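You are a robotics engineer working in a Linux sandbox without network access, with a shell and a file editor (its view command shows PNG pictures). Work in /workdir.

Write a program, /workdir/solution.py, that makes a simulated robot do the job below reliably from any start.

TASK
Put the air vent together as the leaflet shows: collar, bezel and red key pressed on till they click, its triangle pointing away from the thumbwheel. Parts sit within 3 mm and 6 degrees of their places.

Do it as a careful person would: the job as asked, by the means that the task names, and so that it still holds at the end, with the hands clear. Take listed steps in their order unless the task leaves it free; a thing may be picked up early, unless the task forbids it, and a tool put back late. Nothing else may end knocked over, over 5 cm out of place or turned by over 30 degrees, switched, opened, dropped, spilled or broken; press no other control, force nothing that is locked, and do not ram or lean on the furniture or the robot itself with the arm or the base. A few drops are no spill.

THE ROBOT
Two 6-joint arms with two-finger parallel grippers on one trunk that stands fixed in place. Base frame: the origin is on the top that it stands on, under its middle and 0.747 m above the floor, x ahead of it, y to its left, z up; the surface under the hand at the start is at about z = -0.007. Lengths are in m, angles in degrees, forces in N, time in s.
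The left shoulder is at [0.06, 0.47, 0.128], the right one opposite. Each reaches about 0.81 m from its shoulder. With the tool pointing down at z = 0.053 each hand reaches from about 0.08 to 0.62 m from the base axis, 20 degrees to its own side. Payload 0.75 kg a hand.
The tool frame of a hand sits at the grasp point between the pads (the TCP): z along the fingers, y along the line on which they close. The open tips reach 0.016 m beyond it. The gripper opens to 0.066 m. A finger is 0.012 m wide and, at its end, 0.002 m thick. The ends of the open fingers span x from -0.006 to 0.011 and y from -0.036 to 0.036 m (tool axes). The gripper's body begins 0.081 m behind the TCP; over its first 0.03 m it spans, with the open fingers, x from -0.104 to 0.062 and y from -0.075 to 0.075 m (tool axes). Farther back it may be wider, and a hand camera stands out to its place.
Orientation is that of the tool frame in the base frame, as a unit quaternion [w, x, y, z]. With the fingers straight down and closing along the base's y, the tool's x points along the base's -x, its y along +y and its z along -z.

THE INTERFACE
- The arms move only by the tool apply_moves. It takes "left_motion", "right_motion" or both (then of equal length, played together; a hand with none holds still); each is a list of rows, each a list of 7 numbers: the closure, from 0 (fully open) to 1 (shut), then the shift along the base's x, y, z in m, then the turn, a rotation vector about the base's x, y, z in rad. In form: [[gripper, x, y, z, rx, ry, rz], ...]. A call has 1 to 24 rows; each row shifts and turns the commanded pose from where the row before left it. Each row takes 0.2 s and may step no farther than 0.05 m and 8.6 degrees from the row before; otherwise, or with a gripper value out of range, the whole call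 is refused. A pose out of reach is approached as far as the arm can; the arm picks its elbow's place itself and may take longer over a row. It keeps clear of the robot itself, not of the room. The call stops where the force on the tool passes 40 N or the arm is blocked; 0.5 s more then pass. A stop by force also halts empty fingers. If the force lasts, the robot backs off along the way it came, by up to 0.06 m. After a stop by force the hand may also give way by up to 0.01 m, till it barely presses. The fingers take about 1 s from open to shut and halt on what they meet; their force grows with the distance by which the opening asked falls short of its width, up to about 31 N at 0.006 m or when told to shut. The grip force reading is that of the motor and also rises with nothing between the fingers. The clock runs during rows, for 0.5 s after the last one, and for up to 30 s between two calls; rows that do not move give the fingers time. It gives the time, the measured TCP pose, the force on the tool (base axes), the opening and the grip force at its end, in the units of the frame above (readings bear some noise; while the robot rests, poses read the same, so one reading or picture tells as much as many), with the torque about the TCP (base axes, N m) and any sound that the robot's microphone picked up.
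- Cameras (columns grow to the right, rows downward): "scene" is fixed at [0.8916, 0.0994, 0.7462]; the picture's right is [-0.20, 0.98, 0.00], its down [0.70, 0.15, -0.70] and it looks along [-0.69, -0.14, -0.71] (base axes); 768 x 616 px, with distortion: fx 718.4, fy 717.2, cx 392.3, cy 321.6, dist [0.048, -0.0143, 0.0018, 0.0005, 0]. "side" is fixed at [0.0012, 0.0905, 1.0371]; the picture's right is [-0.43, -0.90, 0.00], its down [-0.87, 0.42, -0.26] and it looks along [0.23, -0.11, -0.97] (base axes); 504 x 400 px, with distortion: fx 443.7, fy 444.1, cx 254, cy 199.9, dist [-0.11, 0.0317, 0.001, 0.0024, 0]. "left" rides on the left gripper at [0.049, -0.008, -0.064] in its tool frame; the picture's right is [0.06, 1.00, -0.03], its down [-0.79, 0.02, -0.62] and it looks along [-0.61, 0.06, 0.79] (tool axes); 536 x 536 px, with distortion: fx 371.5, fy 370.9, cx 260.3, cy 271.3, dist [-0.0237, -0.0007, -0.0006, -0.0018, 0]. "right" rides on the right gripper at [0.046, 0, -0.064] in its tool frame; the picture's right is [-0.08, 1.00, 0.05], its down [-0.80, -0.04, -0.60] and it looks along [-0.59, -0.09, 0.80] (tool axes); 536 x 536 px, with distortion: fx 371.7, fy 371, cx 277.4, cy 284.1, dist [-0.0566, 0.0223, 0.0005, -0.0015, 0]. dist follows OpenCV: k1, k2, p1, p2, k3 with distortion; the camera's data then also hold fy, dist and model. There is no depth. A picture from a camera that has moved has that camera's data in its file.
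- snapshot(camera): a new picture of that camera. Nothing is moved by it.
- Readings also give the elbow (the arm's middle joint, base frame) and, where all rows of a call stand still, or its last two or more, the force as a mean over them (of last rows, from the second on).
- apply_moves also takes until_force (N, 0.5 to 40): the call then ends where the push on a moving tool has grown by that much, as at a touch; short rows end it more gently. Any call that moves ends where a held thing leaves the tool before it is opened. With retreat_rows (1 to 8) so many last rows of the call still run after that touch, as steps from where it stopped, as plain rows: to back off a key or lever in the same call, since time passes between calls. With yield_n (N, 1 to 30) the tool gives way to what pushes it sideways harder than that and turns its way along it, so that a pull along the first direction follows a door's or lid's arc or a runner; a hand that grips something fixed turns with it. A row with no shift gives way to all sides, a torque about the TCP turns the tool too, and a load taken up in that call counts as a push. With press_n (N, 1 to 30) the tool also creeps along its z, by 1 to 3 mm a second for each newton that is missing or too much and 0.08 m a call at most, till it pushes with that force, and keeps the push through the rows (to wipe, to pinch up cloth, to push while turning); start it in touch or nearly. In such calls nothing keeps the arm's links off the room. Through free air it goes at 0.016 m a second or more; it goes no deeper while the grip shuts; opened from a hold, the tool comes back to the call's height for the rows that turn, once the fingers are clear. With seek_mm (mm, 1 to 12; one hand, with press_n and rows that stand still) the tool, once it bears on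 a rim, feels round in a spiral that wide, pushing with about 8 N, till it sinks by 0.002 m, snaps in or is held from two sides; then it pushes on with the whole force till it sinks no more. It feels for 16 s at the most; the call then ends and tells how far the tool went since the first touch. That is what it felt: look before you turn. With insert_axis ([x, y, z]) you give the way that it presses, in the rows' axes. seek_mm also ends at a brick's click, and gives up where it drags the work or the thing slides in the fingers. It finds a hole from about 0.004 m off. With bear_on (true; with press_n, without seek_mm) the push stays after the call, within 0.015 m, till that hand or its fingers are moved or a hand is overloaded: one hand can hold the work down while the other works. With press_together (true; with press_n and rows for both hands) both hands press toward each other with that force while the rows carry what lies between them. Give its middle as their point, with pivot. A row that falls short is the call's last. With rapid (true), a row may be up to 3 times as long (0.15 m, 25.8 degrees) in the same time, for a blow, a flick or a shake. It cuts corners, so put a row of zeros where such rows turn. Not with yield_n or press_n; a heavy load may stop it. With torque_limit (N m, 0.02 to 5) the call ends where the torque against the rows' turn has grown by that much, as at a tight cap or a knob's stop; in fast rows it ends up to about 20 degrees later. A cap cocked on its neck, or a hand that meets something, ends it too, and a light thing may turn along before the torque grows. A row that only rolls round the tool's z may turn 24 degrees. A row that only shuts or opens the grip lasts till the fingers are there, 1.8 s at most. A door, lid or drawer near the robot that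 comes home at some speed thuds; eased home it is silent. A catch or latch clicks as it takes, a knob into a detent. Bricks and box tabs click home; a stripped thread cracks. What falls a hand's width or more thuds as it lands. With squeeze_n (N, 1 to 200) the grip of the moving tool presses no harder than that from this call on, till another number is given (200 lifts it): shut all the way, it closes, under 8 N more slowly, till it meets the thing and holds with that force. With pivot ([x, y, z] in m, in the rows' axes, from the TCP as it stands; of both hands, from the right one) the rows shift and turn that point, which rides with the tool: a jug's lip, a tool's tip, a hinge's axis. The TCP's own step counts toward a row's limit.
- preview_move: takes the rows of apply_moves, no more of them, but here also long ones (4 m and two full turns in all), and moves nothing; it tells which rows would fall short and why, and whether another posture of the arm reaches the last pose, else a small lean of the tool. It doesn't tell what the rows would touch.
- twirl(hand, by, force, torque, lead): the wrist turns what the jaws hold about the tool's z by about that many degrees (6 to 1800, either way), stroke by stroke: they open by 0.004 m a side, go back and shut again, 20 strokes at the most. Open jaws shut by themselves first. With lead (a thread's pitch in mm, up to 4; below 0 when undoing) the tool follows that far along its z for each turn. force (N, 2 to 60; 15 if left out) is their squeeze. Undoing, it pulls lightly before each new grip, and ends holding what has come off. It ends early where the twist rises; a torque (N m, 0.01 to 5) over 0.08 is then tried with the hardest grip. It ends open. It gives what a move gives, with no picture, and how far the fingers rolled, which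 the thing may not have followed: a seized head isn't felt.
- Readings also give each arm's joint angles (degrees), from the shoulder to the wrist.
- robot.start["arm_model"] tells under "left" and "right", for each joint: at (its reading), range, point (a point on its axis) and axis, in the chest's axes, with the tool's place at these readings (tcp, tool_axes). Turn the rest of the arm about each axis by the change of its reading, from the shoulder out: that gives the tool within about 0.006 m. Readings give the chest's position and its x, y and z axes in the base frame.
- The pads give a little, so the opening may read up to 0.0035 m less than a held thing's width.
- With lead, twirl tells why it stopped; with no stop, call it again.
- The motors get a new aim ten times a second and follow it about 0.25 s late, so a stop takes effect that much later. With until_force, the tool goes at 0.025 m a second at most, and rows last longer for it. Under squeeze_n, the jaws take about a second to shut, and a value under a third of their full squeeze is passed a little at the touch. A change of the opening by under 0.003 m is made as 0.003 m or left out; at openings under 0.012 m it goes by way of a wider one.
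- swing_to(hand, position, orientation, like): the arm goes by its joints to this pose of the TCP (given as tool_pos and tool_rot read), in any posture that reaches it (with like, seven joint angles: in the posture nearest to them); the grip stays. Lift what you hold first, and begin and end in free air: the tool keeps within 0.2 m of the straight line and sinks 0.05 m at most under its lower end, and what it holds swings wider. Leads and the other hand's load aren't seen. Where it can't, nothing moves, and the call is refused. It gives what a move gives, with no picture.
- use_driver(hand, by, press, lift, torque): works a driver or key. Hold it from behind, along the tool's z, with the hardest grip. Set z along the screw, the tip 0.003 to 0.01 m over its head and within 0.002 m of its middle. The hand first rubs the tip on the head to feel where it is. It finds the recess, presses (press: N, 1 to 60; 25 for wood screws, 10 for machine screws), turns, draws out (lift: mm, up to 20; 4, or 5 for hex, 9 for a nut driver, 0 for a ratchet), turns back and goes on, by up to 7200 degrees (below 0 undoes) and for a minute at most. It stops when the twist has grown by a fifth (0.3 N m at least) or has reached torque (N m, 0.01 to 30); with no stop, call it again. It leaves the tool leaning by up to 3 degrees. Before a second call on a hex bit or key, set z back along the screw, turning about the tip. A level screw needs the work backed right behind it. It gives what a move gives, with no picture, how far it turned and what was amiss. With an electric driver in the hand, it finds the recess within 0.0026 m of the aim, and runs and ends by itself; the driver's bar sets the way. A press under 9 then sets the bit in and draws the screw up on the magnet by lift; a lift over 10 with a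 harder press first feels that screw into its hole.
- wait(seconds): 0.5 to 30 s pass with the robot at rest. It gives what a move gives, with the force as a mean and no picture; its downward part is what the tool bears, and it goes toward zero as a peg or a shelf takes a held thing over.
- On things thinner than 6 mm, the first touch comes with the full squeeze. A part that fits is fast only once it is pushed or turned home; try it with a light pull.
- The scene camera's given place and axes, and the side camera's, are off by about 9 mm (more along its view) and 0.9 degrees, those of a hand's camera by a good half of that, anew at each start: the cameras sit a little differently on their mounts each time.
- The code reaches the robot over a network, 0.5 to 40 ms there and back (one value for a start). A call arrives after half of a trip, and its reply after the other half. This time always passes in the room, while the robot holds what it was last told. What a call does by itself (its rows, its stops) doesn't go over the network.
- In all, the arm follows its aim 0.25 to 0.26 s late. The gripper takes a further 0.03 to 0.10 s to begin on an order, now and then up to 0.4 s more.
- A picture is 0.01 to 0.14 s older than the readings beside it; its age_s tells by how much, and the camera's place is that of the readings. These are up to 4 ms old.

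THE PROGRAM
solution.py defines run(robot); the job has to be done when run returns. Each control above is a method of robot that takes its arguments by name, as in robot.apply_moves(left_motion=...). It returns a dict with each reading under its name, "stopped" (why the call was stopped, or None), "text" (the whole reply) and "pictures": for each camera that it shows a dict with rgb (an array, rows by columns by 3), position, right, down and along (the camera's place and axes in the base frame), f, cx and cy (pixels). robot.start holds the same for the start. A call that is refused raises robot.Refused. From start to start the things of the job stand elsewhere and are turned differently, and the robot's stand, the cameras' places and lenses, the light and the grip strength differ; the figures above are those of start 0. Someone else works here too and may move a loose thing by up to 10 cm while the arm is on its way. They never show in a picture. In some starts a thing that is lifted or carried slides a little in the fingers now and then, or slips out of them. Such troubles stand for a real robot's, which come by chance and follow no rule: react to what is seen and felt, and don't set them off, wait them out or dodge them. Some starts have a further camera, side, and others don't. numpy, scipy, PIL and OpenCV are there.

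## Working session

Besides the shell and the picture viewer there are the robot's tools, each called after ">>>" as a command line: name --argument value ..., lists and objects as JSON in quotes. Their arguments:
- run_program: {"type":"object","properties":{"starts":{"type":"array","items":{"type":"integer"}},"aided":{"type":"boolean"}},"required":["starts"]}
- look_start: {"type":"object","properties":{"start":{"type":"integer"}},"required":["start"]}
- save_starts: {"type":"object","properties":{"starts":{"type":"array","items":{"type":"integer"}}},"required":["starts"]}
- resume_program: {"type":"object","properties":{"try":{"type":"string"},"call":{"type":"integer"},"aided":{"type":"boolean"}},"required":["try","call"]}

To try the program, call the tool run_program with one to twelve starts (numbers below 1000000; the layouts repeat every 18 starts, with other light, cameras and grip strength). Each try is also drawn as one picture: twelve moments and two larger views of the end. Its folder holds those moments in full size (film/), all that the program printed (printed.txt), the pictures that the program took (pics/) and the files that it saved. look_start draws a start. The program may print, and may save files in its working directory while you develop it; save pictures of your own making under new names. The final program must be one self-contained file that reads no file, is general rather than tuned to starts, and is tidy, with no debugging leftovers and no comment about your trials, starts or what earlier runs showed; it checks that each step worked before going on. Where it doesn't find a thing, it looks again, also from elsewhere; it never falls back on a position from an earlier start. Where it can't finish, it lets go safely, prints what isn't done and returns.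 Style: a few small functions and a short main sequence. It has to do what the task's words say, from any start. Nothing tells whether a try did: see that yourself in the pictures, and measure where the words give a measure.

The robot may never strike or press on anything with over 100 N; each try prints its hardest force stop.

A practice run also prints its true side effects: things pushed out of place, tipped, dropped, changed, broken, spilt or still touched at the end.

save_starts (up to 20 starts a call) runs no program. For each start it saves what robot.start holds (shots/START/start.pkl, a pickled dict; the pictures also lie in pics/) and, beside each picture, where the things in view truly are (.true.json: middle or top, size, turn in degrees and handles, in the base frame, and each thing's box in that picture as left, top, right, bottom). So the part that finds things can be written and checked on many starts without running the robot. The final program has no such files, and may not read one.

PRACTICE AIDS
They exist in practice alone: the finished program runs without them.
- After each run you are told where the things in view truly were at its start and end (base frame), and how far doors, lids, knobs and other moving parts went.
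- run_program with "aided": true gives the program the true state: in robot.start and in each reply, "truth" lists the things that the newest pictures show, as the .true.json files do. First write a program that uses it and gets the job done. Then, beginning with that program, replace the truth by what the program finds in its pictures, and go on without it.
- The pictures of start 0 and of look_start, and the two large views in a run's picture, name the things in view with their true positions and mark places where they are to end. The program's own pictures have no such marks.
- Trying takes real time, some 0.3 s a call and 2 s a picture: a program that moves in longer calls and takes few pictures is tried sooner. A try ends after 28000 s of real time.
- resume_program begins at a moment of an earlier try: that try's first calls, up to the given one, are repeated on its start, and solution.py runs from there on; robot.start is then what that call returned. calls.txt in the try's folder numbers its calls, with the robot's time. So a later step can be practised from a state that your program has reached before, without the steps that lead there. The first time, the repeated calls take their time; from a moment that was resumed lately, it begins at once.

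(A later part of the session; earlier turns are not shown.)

View /workdir/v/scenes0.png

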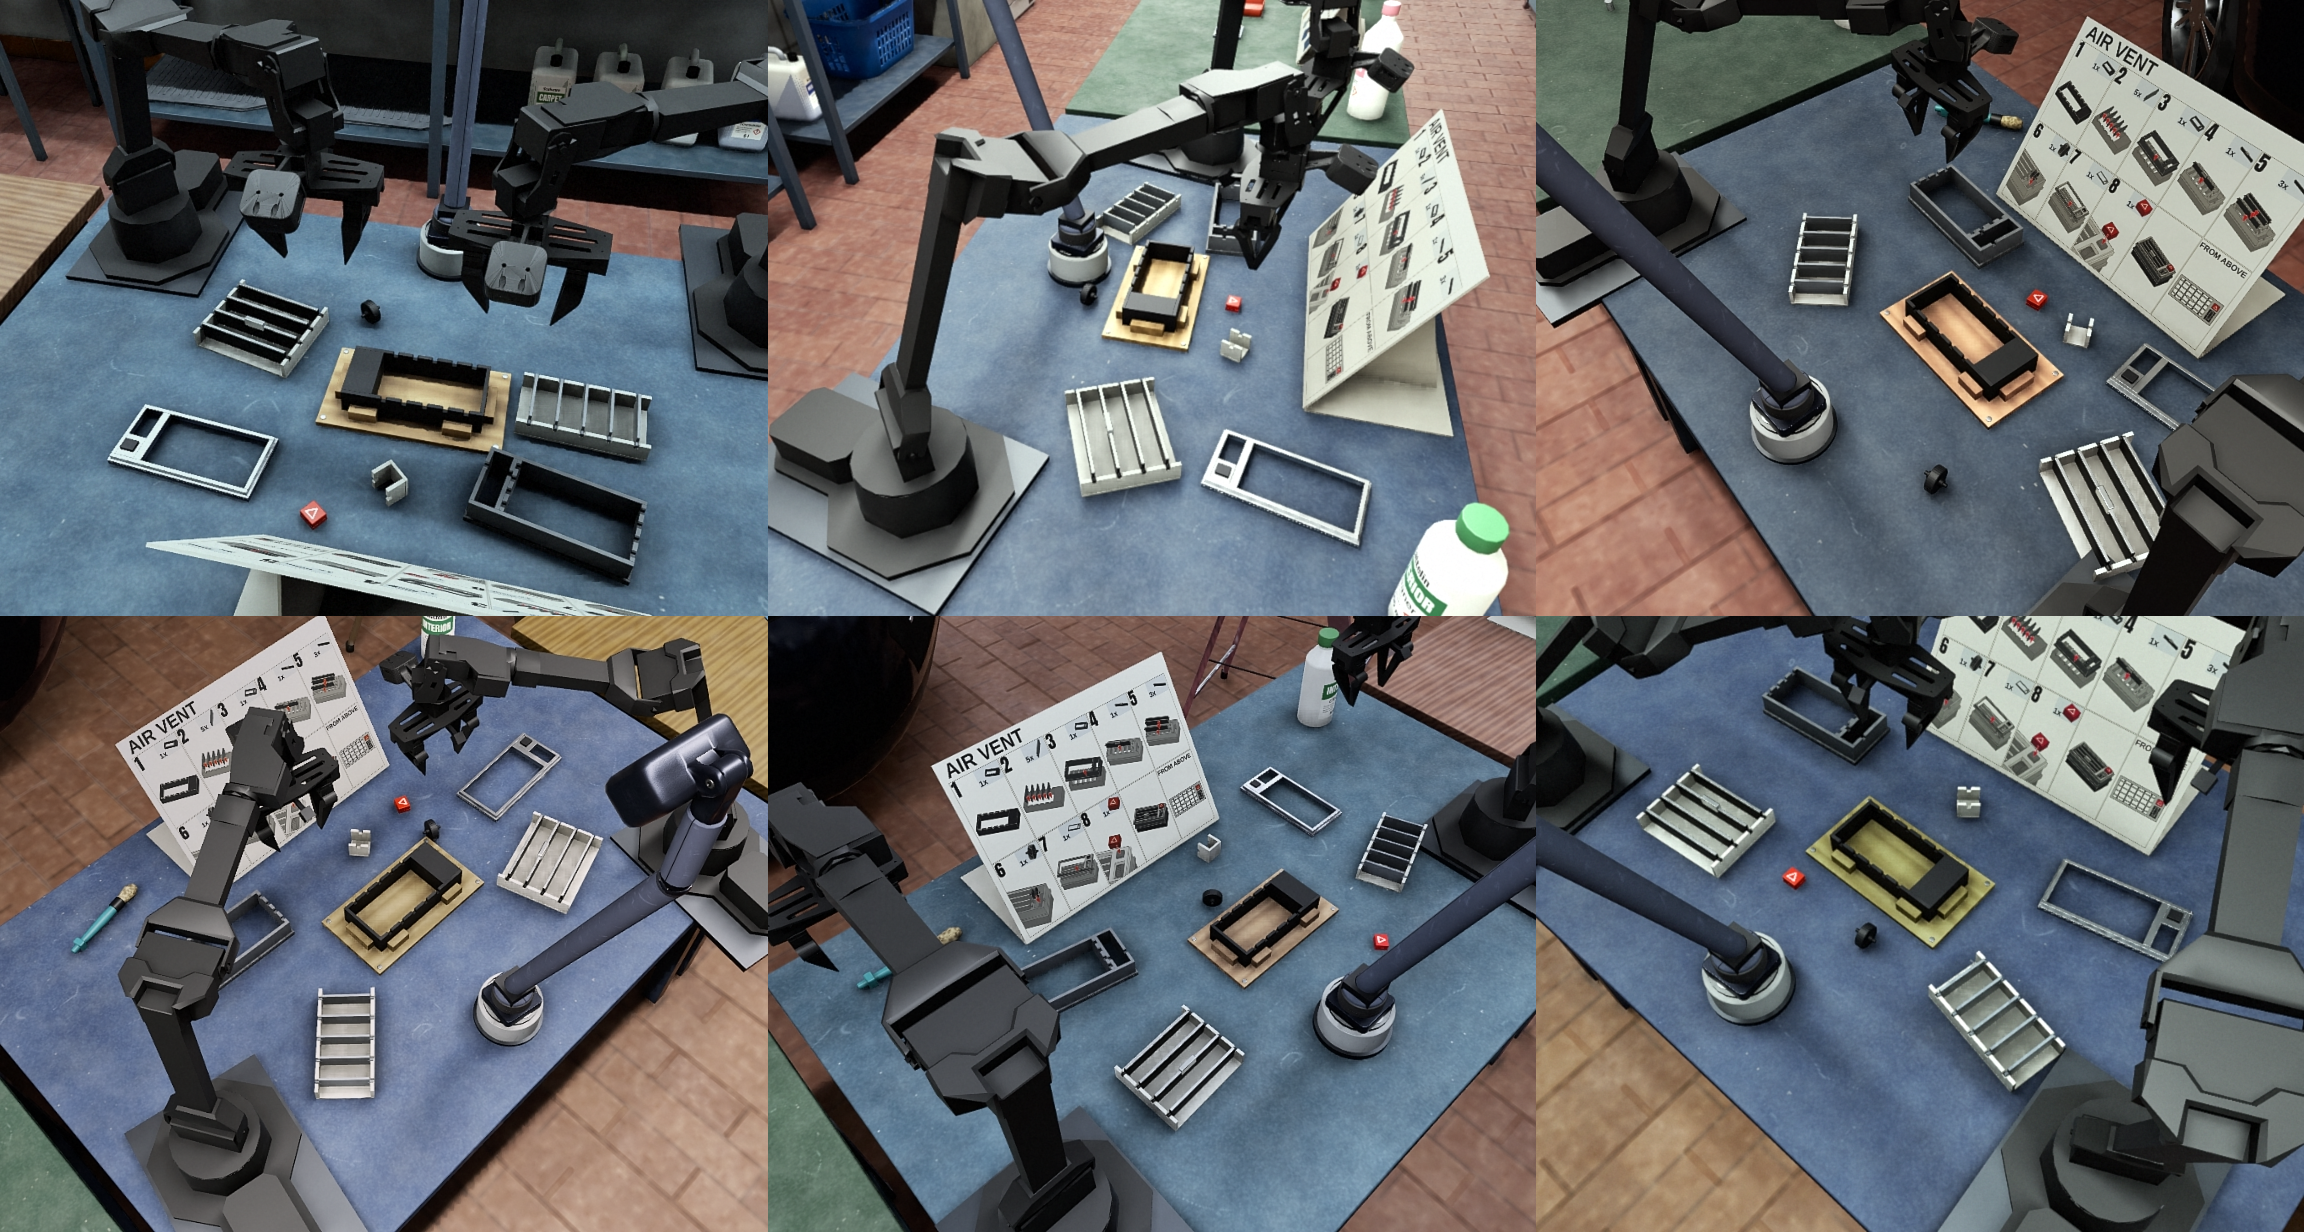

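View /workdir/v/scenes1.png

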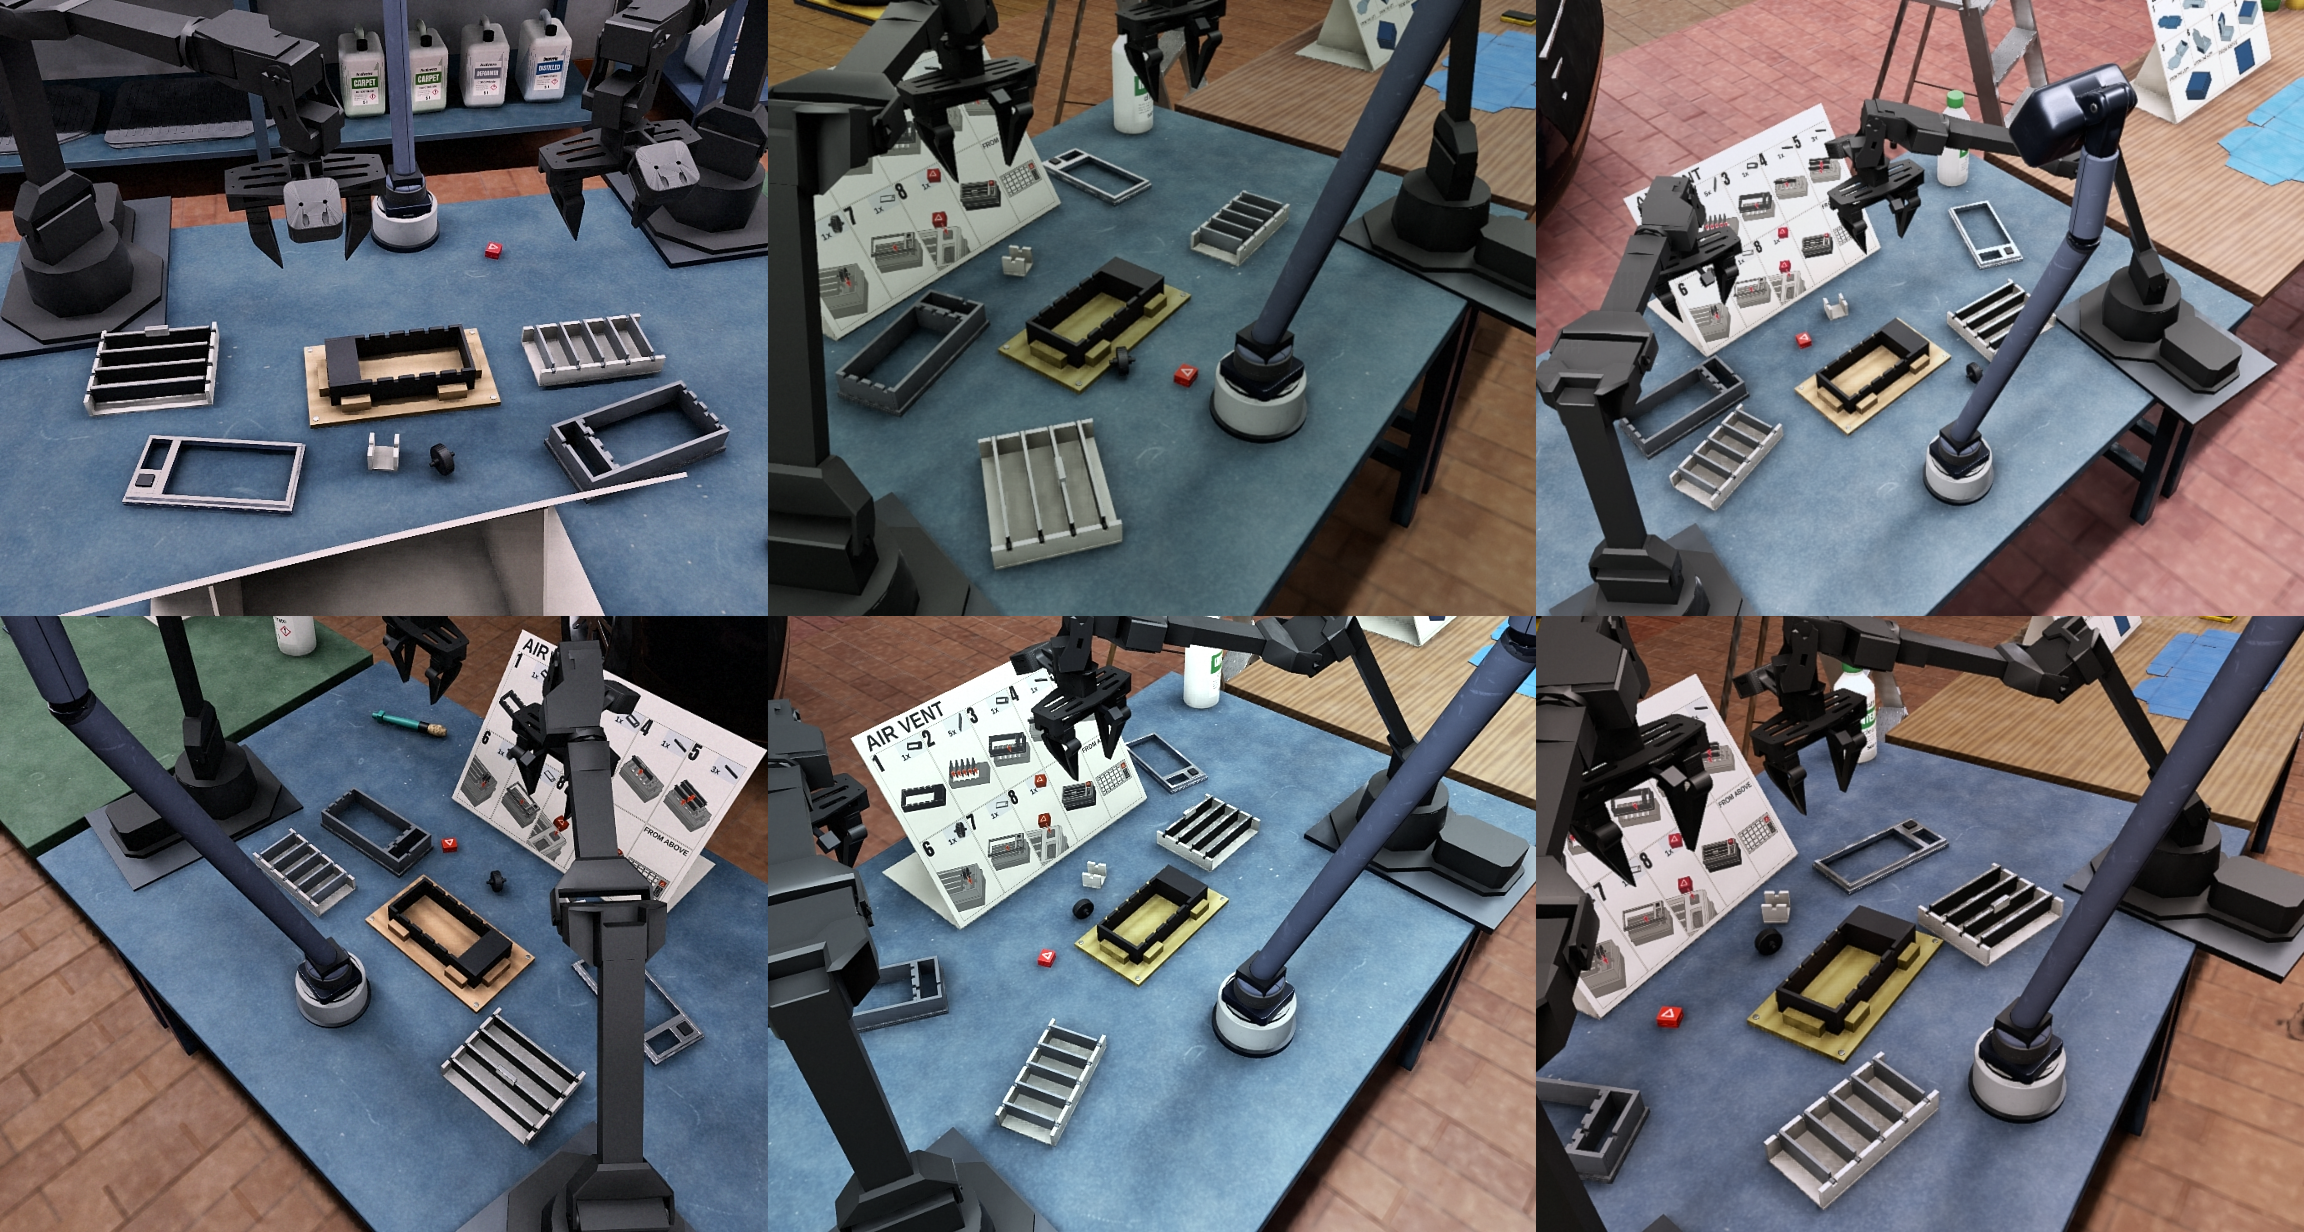

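View /workdir/v/scenes2.png

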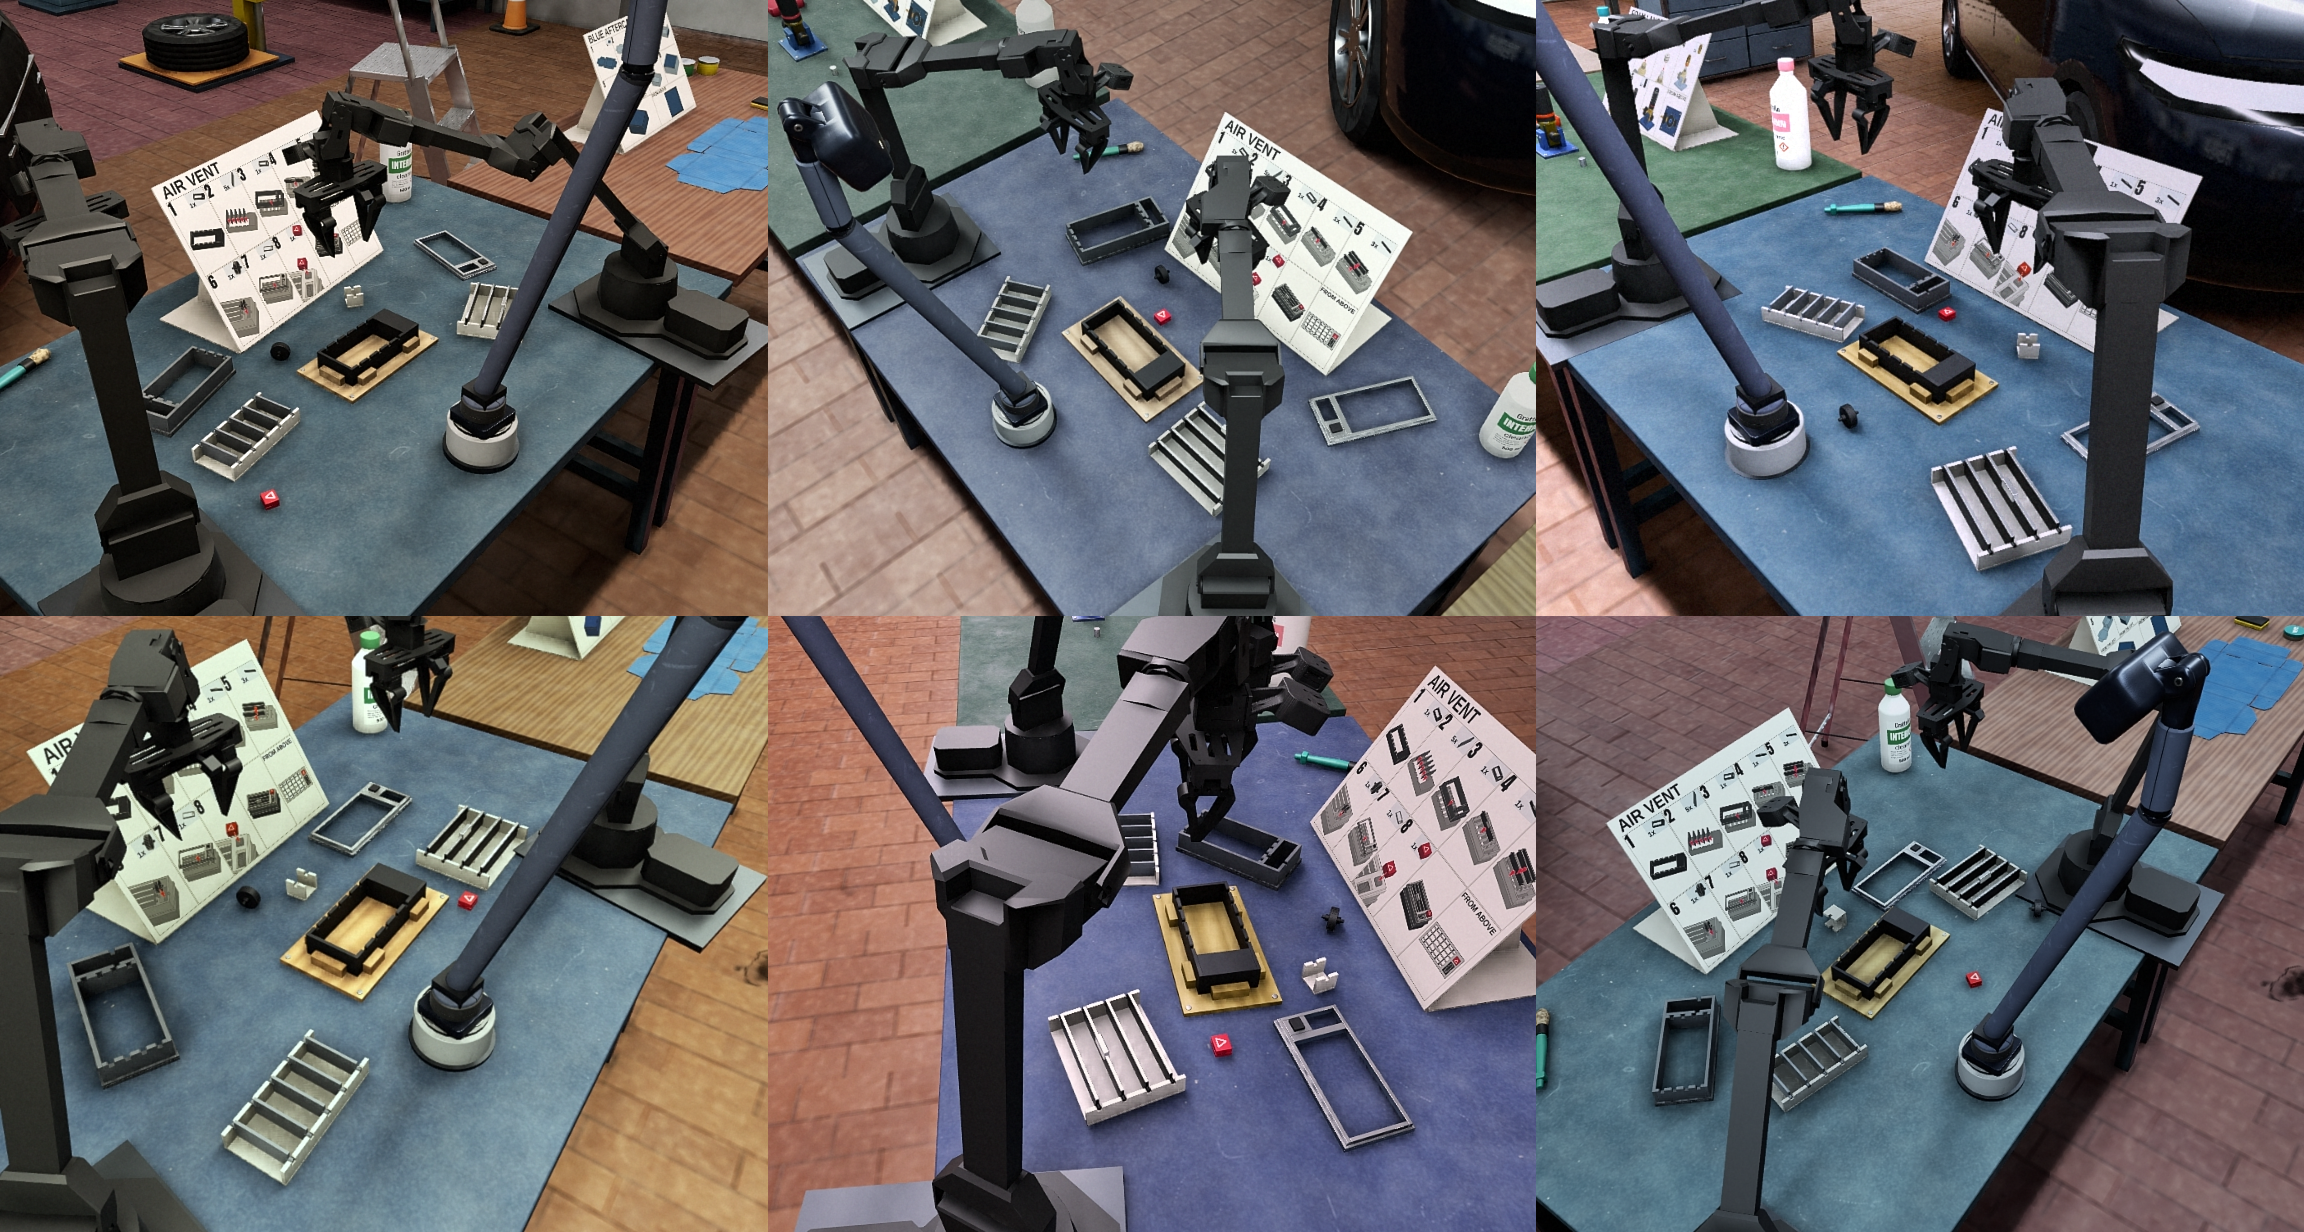

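```bash
cd /workdir; cat > solution.py <<'EOF'
import numpy as np, pickle, time
from scipy.spatial.transform import Rotation as Rot
def quat2R(q): return Rot.from_quat([q[1],q[2],q[3],q[0]]).as_matrix()
DOWN=np.diag([-1.,1,-1])
def ori(yaw,pitch=0,roll=0):
    return Rot.from_euler('ZYX',[yaw,pitch,roll],degrees=True).as_matrix()@DOWN
LOG=[]
def run(robot):
    s=robot.start
    print(list(s.keys())); print(s.get('truth'))
    cmd={h:(np.array(s[h+'_tool_pos']),quat2R(s[h+'_tool_rot'])) for h in('left','right')}
    def go(h,p,R,g=0):
        p0,R0=cmd[h]; d=np.array(p)-p0; r=Rot.from_matrix(R@R0.T).as_rotvec()
        n=int(max(1,np.ceil(np.linalg.norm(d)/0.03),np.ceil(np.linalg.norm(r)/0.12)))
        t=time.time()
        o=robot.apply_moves(**{h+'_motion':[[g,*(d/n),*(r/n)]]*n})
        cmd[h]=(np.array(p),R)
        print('GO',h,p,'dt',time.time()-t,list(o['pictures']),'err',np.round(np.array(o[h+'_tool_pos'])-p,4),np.round(np.degrees(Rot.from_matrix(quat2R(o[h+'_tool_rot'])@R.T).as_rotvec()),2))
        return o
    def snap(c):
        t=time.time(); o=robot.snapshot(camera=c); LOG.append(o); print('snap',time.time()-t); return o
    o=go('left',[0.25,0.3,0.22],ori(0)); print(o['text']); print(list(o.keys()))
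    o=go('right',[0.36,-0.12,0.22],ori(0,-20)); o=snap('right'); print(o['text']); print(list(o.keys()))
    go('right',[0.45,-0.08,0.22],ori(0,-20)); snap('right')
    go('right',[0.43,-0.08,0.13],ori(0,-20)); snap('right')
    go('right',[0.25,-0.3,0.22],ori(0))
    go('left',[0.45,0.2,0.22],ori(0,-20)); snap('left')
    go('left',[0.45,0.08,0.22],ori(0,-20)); snap('left')
    go('left',[0.43,0.08,0.13],ori(0,-20)); snap('left')
    go('left',[0.43,0.2,0.13],ori(0,-20)); snap('left')
    go('left',[0.25,0.3,0.22],ori(0))
    snap('scene'); snap('side')
    print(robot.preview_move(left_motion=[[0,0.1,-0.5,-0.15,0,0,0]]))
    pickle.dump(LOG,open('log.pkl','wb'))
EOF
```

```text
(no output)
```

>>> run_program --starts '[0]' --aided true

```text
start 0: the program ran to its end; ended at 17 s after 20 calls; force stops 0; side effects: none; picture: runs/003_start0/film.png
truly, at the start (base frame, m): short vane middle [0.292, 0.276, 0.014], turned 177.0 degrees; short vane middle [0.29, 0.244, 0.014], turned 177.0 degrees; short vane middle [0.288, 0.212, 0.014], turned 177.0 degrees; short vane middle [0.286, 0.18, 0.014], turned 177.0 degrees; short vane middle [0.284, 0.147, 0.014], turned 177.0 degrees; long slat middle [0.204, -0.237, 0.014], turned 77.0 degrees; tabbed slat middle [0.234, -0.244, 0.017], turned -103.0 degrees; long slat middle [0.175, -0.23, 0.014], turned 77.0 degrees; long slat middle [0.263, -0.251, 0.014], turned -103.0 degrees; thumbwheel middle [0.161, -0.095, 0.01], turned -39.0 degrees; vent collar middle [0.435, 0.183, 0.011], turned -102.0 degrees; vent bezel middle [0.432, -0.256, 0.002], turned -95.0 degrees; hazard key middle [0.49, -0.087, -0.001], turned 54.0 degrees; vane stand middle [0.288, 0.212, 0.007], turned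 -3.0 degrees; vent housing middle [0.297, -0.002, 0.019], turned -90.0 degrees; wheel stand middle [0.437, -0.008, 0.009], turned -134.0 degrees
truly, at the end (base frame, m): short vane middle [0.292, 0.276, 0.014], turned 177.0 degrees; short vane middle [0.29, 0.244, 0.014], turned 177.0 degrees; short vane middle [0.288, 0.212, 0.014], turned 177.0 degrees; short vane middle [0.286, 0.18, 0.014], turned 177.0 degrees; short vane middle [0.284, 0.147, 0.014], turned 177.0 degrees; long slat middle [0.204, -0.237, 0.014], turned 77.0 degrees; tabbed slat middle [0.234, -0.244, 0.017], turned -103.0 degrees; long slat middle [0.175, -0.23, 0.014], turned 77.0 degrees; long slat middle [0.263, -0.251, 0.014], turned -103.0 degrees; thumbwheel middle [0.161, -0.095, 0.01], turned -39.0 degrees; vent collar middle [0.435, 0.183, 0.011], turned -102.0 degrees; vent bezel middle [0.432, -0.256, 0.002], turned -95.0 degrees; hazard key middle [0.49, -0.087, -0.001], turned 54.0 degrees; slat stand middle [0.219, -0.24, 0.007], turned -103.0 degrees; vane stand middle [0.288, 0.212, 0.007], turned -3.0 degrees; vent housing middle [0.297, -0.002, 0.019], turned -90.0 degrees
ure reaches the last pose from here)', 'left hand would fall short': 'row 1 (row 1: the arm is stretched; short by 0.164 m and 0.0 degrees; no clear posture reaches the last pose from here)', 'truth': [{'name': 'short vane', 'centre': [0.292, 0.276, 0.014], 'size': [0.081, 0.005, 0.028], 'yaw': 177.0, 'tilt': 0, 'foot_top_z': [0.0, 0.028]}, {'name': 'short vane', 'centre': [0.29, 0.244, 0.014], 'size': [0.081, 0.005, 0.028], 'yaw': 177.0, 'tilt': 0, 'foot_top_z': [0.0, 0.028]}, {'name': 'short vane', 'centre': [0.288, 0.212, 0.014], 'size': [0.081, 0.005, 0.028], 'yaw': 177.0, 'tilt': 0, 'foot_top_z':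 [0.0, 0.028]}, {'name': 'short vane', 'centre': [0.286, 0.18, 0.014], 'size': [0.081, 0.005, 0.028], 'yaw': 177.0, 'tilt': 0, 'foot_top_z': [0.0, 0.028]}, {'name': 'short vane', 'centre': [0.284, 0.147, 0.014], 'size': [0.081, 0.005, 0.028], 'yaw': 177.0, 'tilt': 0, 'foot_top_z': [0.0, 0.028]}, {'name': 'long slat', 'centre': [0.204, -0.237, 0.014], 'size': [0.145, 0.005, 0.028], 'yaw': 77.0, 'tilt': 0, 'foot_top_z': [0.0, 0.028]}, {'name': 'tabbed slat', 'centre': [0.234, -0.244, 0.017], 'size': [0.145, 0.008, 0.034], 'yaw': -103.0, 'tilt': 0, 'foot_top_z': [0.0, 0.034]}, {'name': 'long slat', 'centre': [0.175, -0.23, 0.014], 'size': [0.145, 0.005, 0.028], 'yaw': 77.0, 'tilt': 0, 'foot_top_z': [0.0, 0.028]}, {'name': 'long slat', 'centre': [0.263, -0.251, 0.014], 'size': [0.145, 0.005, 0.028], 'yaw': -103.0, 'tilt': 0, 'foot_top_z': [0.0, 0.028]}, {'name': 'thumbwheel', 'centre': [0.161, -0.095, 0.01], 'size': [0.032, 0.034, 0.034], 'yaw': -39.0, 'tilt': 0, 'foot_top_z': [-0.007, 0.027]}, {'name': 'vent collar', 'centre': [0.435, 0.183, 0.011], 'size': [0.187, 0.088, 0.036], 'yaw': -102.0, 'tilt': 0, 'foot_top_z': [-0.007, 0.029]}, {'name': 'vent bezel', 'centre': [0.432, -0.256, 0.002], 'size': [0.187, 0.088, 0.019], 'yaw': -95.0, 'tilt': 0, 'foot_top_z': [-0.007, 0.012]}, {'name': 'hazard key', 'centre': [0.49, -0.087, -0.001], 'size': [0.024, 0.021, 0.013], 'yaw': 54.0, 'tilt': 0, 'foot_top_z': [-0.007, 0.006]}, {'name': 'slat stand', 'centre': [0.219, -0.24, 0.007], 'size': [0.147, 0.123, 0.028], 'yaw': -103.0, 'tilt': 0, 'foot_top_z': [-0.007, 0.021]}, {'name': 'vane stand', 'centre': [0.288, 0.212, 0.007], 'size': [0.083, 0.161, 0.028], 'yaw': -3.0, 'tilt': 0, 'foot_top_z': [-0.007, 0.021]}, {'name': 'vent housing', 'centre': [0.297, -0.002, 0.019], 'size': [0.181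, 0.083, 0.036], 'yaw': -90.0, 'tilt': 0, 'foot_top_z': [0.001, 0.037]}], 'pictures': {}}
```

```bash
cd /workdir; ls -R runs/003_start0 | head -80; cut -c1-400 runs/003_start0/printed.txt; cat runs/003_start0/calls.txt | cut -c1-200
```

```text
runs/003_start0:
calls.txt
film
film.png
log.pkl
pics
printed.txt
solution.py

runs/003_start0/film:
00_0s.png
01_0s.png
02_6s.png
03_6s.png
04_6s.png
05_12s.png
06_12s.png
07_17s.png
08_17s.png
09_17s.png
10_17s.png
11_17s.png

runs/003_start0/pics:
000_left.json
000_left.png
000_right.json
000_right.png
000_scene.json
000_scene.png
000_side.json
000_side.png
003_right.json
003_right.png
005_right.json
005_right.png
008_right.json
008_right.png
011_left.json
011_left.png
014_left.json
014_left.png
016_left.json
016_left.png
018_left.json
018_left.png
020_scene.json
020_scene.png
021_side.json
021_side.png
['stopped', 'text', 'time_s', 'left_tool_pos', 'left_tool_rot', 'left_force', 'left_wrist_torque', 'left_gripper_width', 'left_grip_force', 'left_joint angles', 'left_elbow', 'right_tool_pos', 'right_tool_rot', 'right_force', 'right_wrist_torque', 'right_gripper_width', 'right_grip_force', 'right_joint angles', 'right_elbow', 'chest position', 'chest axes', 'truth', 'pictures', 'arm_model']
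[{'name': 'short vane', 'centre': [0.292, 0.276, 0.014], 'size': [0.081, 0.005, 0.028], 'yaw': 177.0, 'tilt': 0, 'foot_top_z': [0.0, 0.028]}, {'name': 'short vane', 'centre': [0.29, 0.244, 0.014], 'size': [0.081, 0.005, 0.028], 'yaw': 177.0, 'tilt': 0, 'foot_top_z': [0.0, 0.028]}, {'name': 'short vane', 'centre': [0.288, 0.212, 0.014], 'size': [0.081, 0.005, 0.028], 'yaw': 177.0, 'tilt': 0, 'foot_
GO left [0.25, 0.3, 0.22] dt 0.8720335960388184 [] err [-0.0007 -0.0023  0.0052] [-0.23 -0.23  0.11]
time_s: 2.0
left_tool_pos: [0.2493, 0.2977, 0.2252]
left_tool_rot: [0.002, -0.001, 1.0, -0.002]
left_force: [4.6, -6.6, 4.0]
left_wrist_torque: [0.14, 0.2, 0.03]
left_gripper_width: 0.0659
left_grip_force: 0.0
left_joint angles: [42.3, -19.7, 0.0, 110.8, 0.0, 88.6, 42.4]
left_elbow: [0.0269, 0.5002, 0.4311]
right_tool_pos: [0.332, -0.1185, 0.2596]
right_tool_rot: [-0.003, -0.002, 1.0, -0.005]
right_force: [2.8, 4.3, 2.9]
right_wrist_torque: [-0.27, 0.06, -0.02]
right_gripper_width: 0.0659
right_grip_force: 0.1
right_joint angles: [52.3, 19.2, 0.0, 57.9, -0.1, 103.7, 52.0]
right_elbow: [0.155, -0.3479, 0.3921]
left joints allow a turn about the tool's z of: [210.0, -130.0]
chest position: [0.0002, 0.0, 0.1279]
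chest axes: [[1.0, 0.0, 0.0], [0.0, 1.0, 0.0], [0.0, 0.0, 1.0]]
['stopped', 'text', 'time_s', 'left_tool_pos', 'left_tool_rot', 'left_force', 'left_wrist_torque', 'left_gripper_width', 'left_grip_force', 'left_joint angles', 'left_elbow', 'right_tool_pos', 'right_tool_rot', 'right_force', 'right_wrist_torque', 'right_gripper_width', 'right_grip_force', 'right_joint angles', 'right_elbow', "left joints allow a turn about the tool's z of", 'chest position', 'che
GO right [0.36, -0.12, 0.22] dt 0.441084623336792 [] err [ 0.      0.0006 -0.0061] [-0.53  1.11  0.37]
snap 0.8788964748382568
taken
['stopped', 'text', 'taken', 'truth', 'pictures']
GO right [0.45, -0.08, 0.22] dt 0.5449976921081543 [] err [-0.0016 -0.0004 -0.0003] [-0.04  0.19  0.23]
snap 0.527841329574585
GO right [0.43, -0.08, 0.13] dt 0.5587160587310791 [] err [-0.0008 -0.0022 -0.0115] [-0.94  1.11  0.07]
snap 0.7496166229248047
GO right [0.25, -0.3, 0.22] dt 1.0656211376190186 [] err [0.0015 0.     0.0041] [ 0.23 -0.34 -0.23]
GO left [0.45, 0.2, 0.22] dt 0.9212150573730469 [] err [-0.0051  0.0013 -0.0004] [-0.19  0.66 -0.27]
snap 0.5368402004241943
GO left [0.45, 0.08, 0.22] dt 0.6531758308410645 [] err [ 0.     -0.0002 -0.0008] [-0.13  0.19 -0.6 ]
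snap 0.7610068321228027
GO left [0.43, 0.08, 0.13] dt 0.5476336479187012 [] err [ 0.0006  0.0008 -0.01  ] [ 0.85  0.89 -0.2 ]
snap 0.4578225612640381
GO left [0.43, 0.2, 0.13] dt 0.6709578037261963 [] err [ 0.0002  0.0007 -0.0084] [ 0.47  0.55 -0.03]
snap 0.49185848236083984
GO left [0.25, 0.3, 0.22] dt 0.8796472549438477 [] err [ 0.0029 -0.0013  0.0039] [-0.46 -0.46  0.11]
snap 0.8475854396820068
snap 0.33162975311279297
{'stopped': None, 'text': 'left hand would fall short: row 1 (row 1: the arm is stretched; short by 0.164 m and 0.0 degrees; no clear posture reaches the last pose from here)', 'left hand would fall short': 'row 1 (row 1: the arm is stretched; short by 0.164 m and 0.0 degrees; no clear posture reaches the last pose from here)', 'truth': [{'name': 'short vane', 'centre': [0.292, 0.276, 0.014], 'siz
1 2.0 s apply_moves
2 3.1 s apply_moves
3 3.1 s snapshot
4 4.5 s apply_moves
5 4.5 s snapshot
6 5.8 s apply_moves
7 5.8 s snapshot
8 8.4 s apply_moves
9 10.6 s apply_moves
10 10.6 s snapshot
11 12.1 s apply_moves
12 12.1 s snapshot
13 13.4 s apply_moves
14 13.4 s snapshot
15 15.0 s apply_moves
16 15.0 s snapshot
17 17.1 s apply_moves
18 17.1 s snapshot
19 17.1 s snapshot
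20 17.1 s preview_move
```

View /workdir/runs/003_start0/film.png

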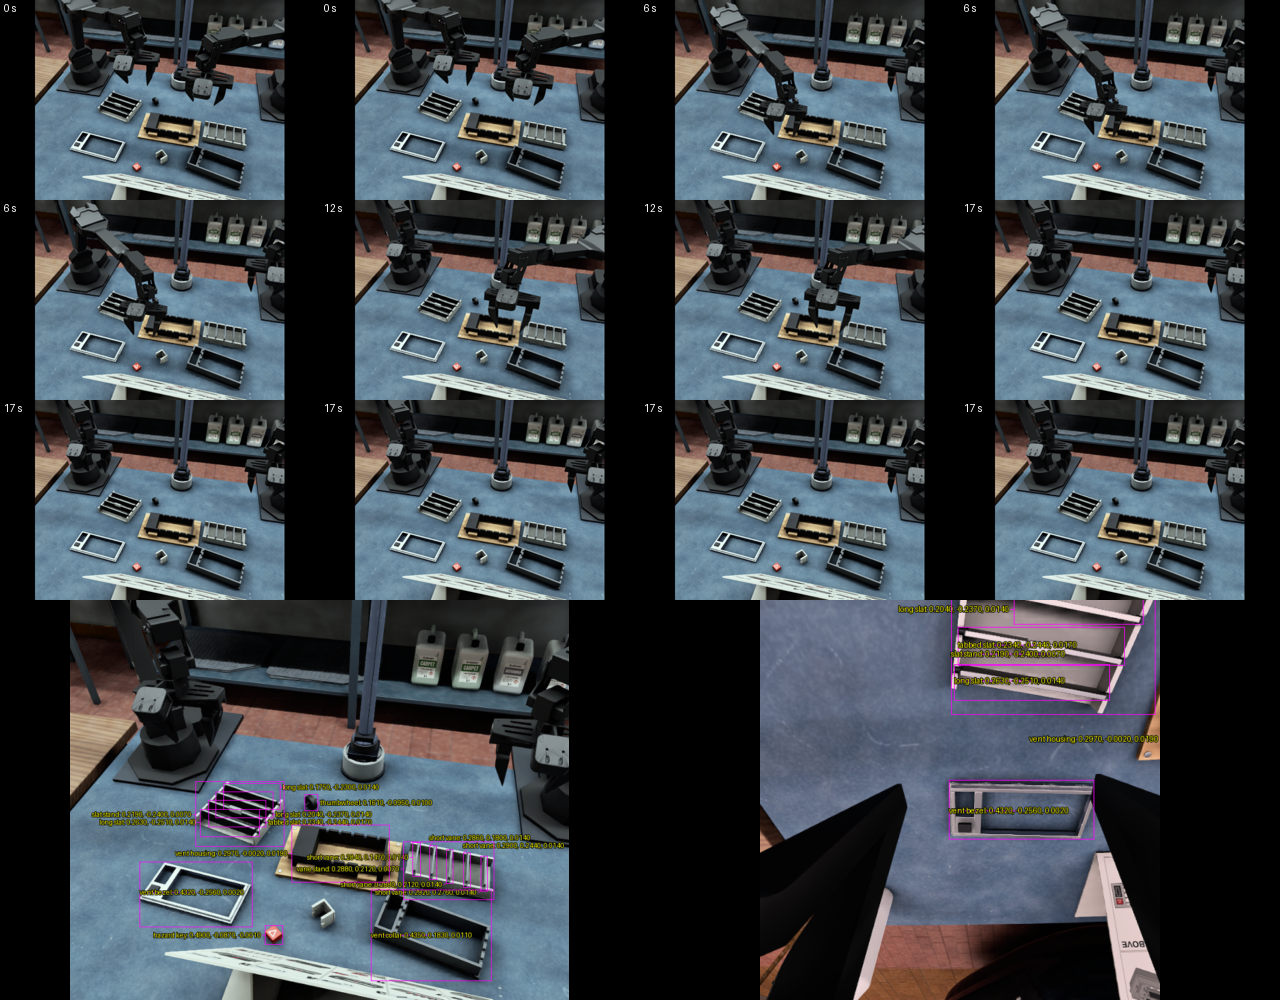

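```bash
cd /workdir; cat > mont.py <<'EOF'
import cv2, numpy as np, sys
def mont(files,out,cols=3,scale=1.0,rot=False,gamma=1.0):
    ims=[cv2.imread(f) if isinstance(f,str) else f for f in files]
    if rot: ims=[cv2.rotate(i,cv2.ROTATE_180) for i in ims]
    if gamma!=1: ims=[(255*(i/255.)**gamma).astype(np.uint8) for i in ims]
    ims=[cv2.resize(i,None,fx=scale,fy=scale,interpolation=cv2.INTER_CUBIC if scale>1 else cv2.INTER_AREA) for i in ims]
    H=max(i.shape[0] for i in ims); W=max(i.shape[1] for i in ims)
    rows=(len(ims)+cols-1)//cols
    M=np.zeros((H*rows,W*cols,3),np.uint8)
    for k,i in enumerate(ims):
        M[k//cols*H:k//cols*H+i.shape[0],k%cols*W:k%cols*W+i.shape[1]]=i
        if isinstance(files[k],str): cv2.putText(M,files[k].split('/')[-1][:-4],(k%cols*W+3,k//cols*H+14),0,0.5,(0,255,255),1)
    cv2.imwrite(out,M)
if __name__=='__main__':
    import argparse
    a=argparse.ArgumentParser(); a.add_argument('files',nargs='+'); a.add_argument('-o',default='v/m.png'); a.add_argument('-c',type=int,default=3); a.add_argument('-s',type=float,default=1); a.add_argument('-r',action='store_true'); a.add_argument('-g',type=float,default=1)
    a=a.parse_args(); mont(a.files,a.o,a.c,a.s,a.r,a.g)
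EOF
P=runs/003_start0/pics; python3 mont.py $P/011_left.png $P/014_left.png $P/005_right.png $P/018_left.png $P/016_left.png $P/008_right.png -r -s 1.3
```

```text
(no output)
```

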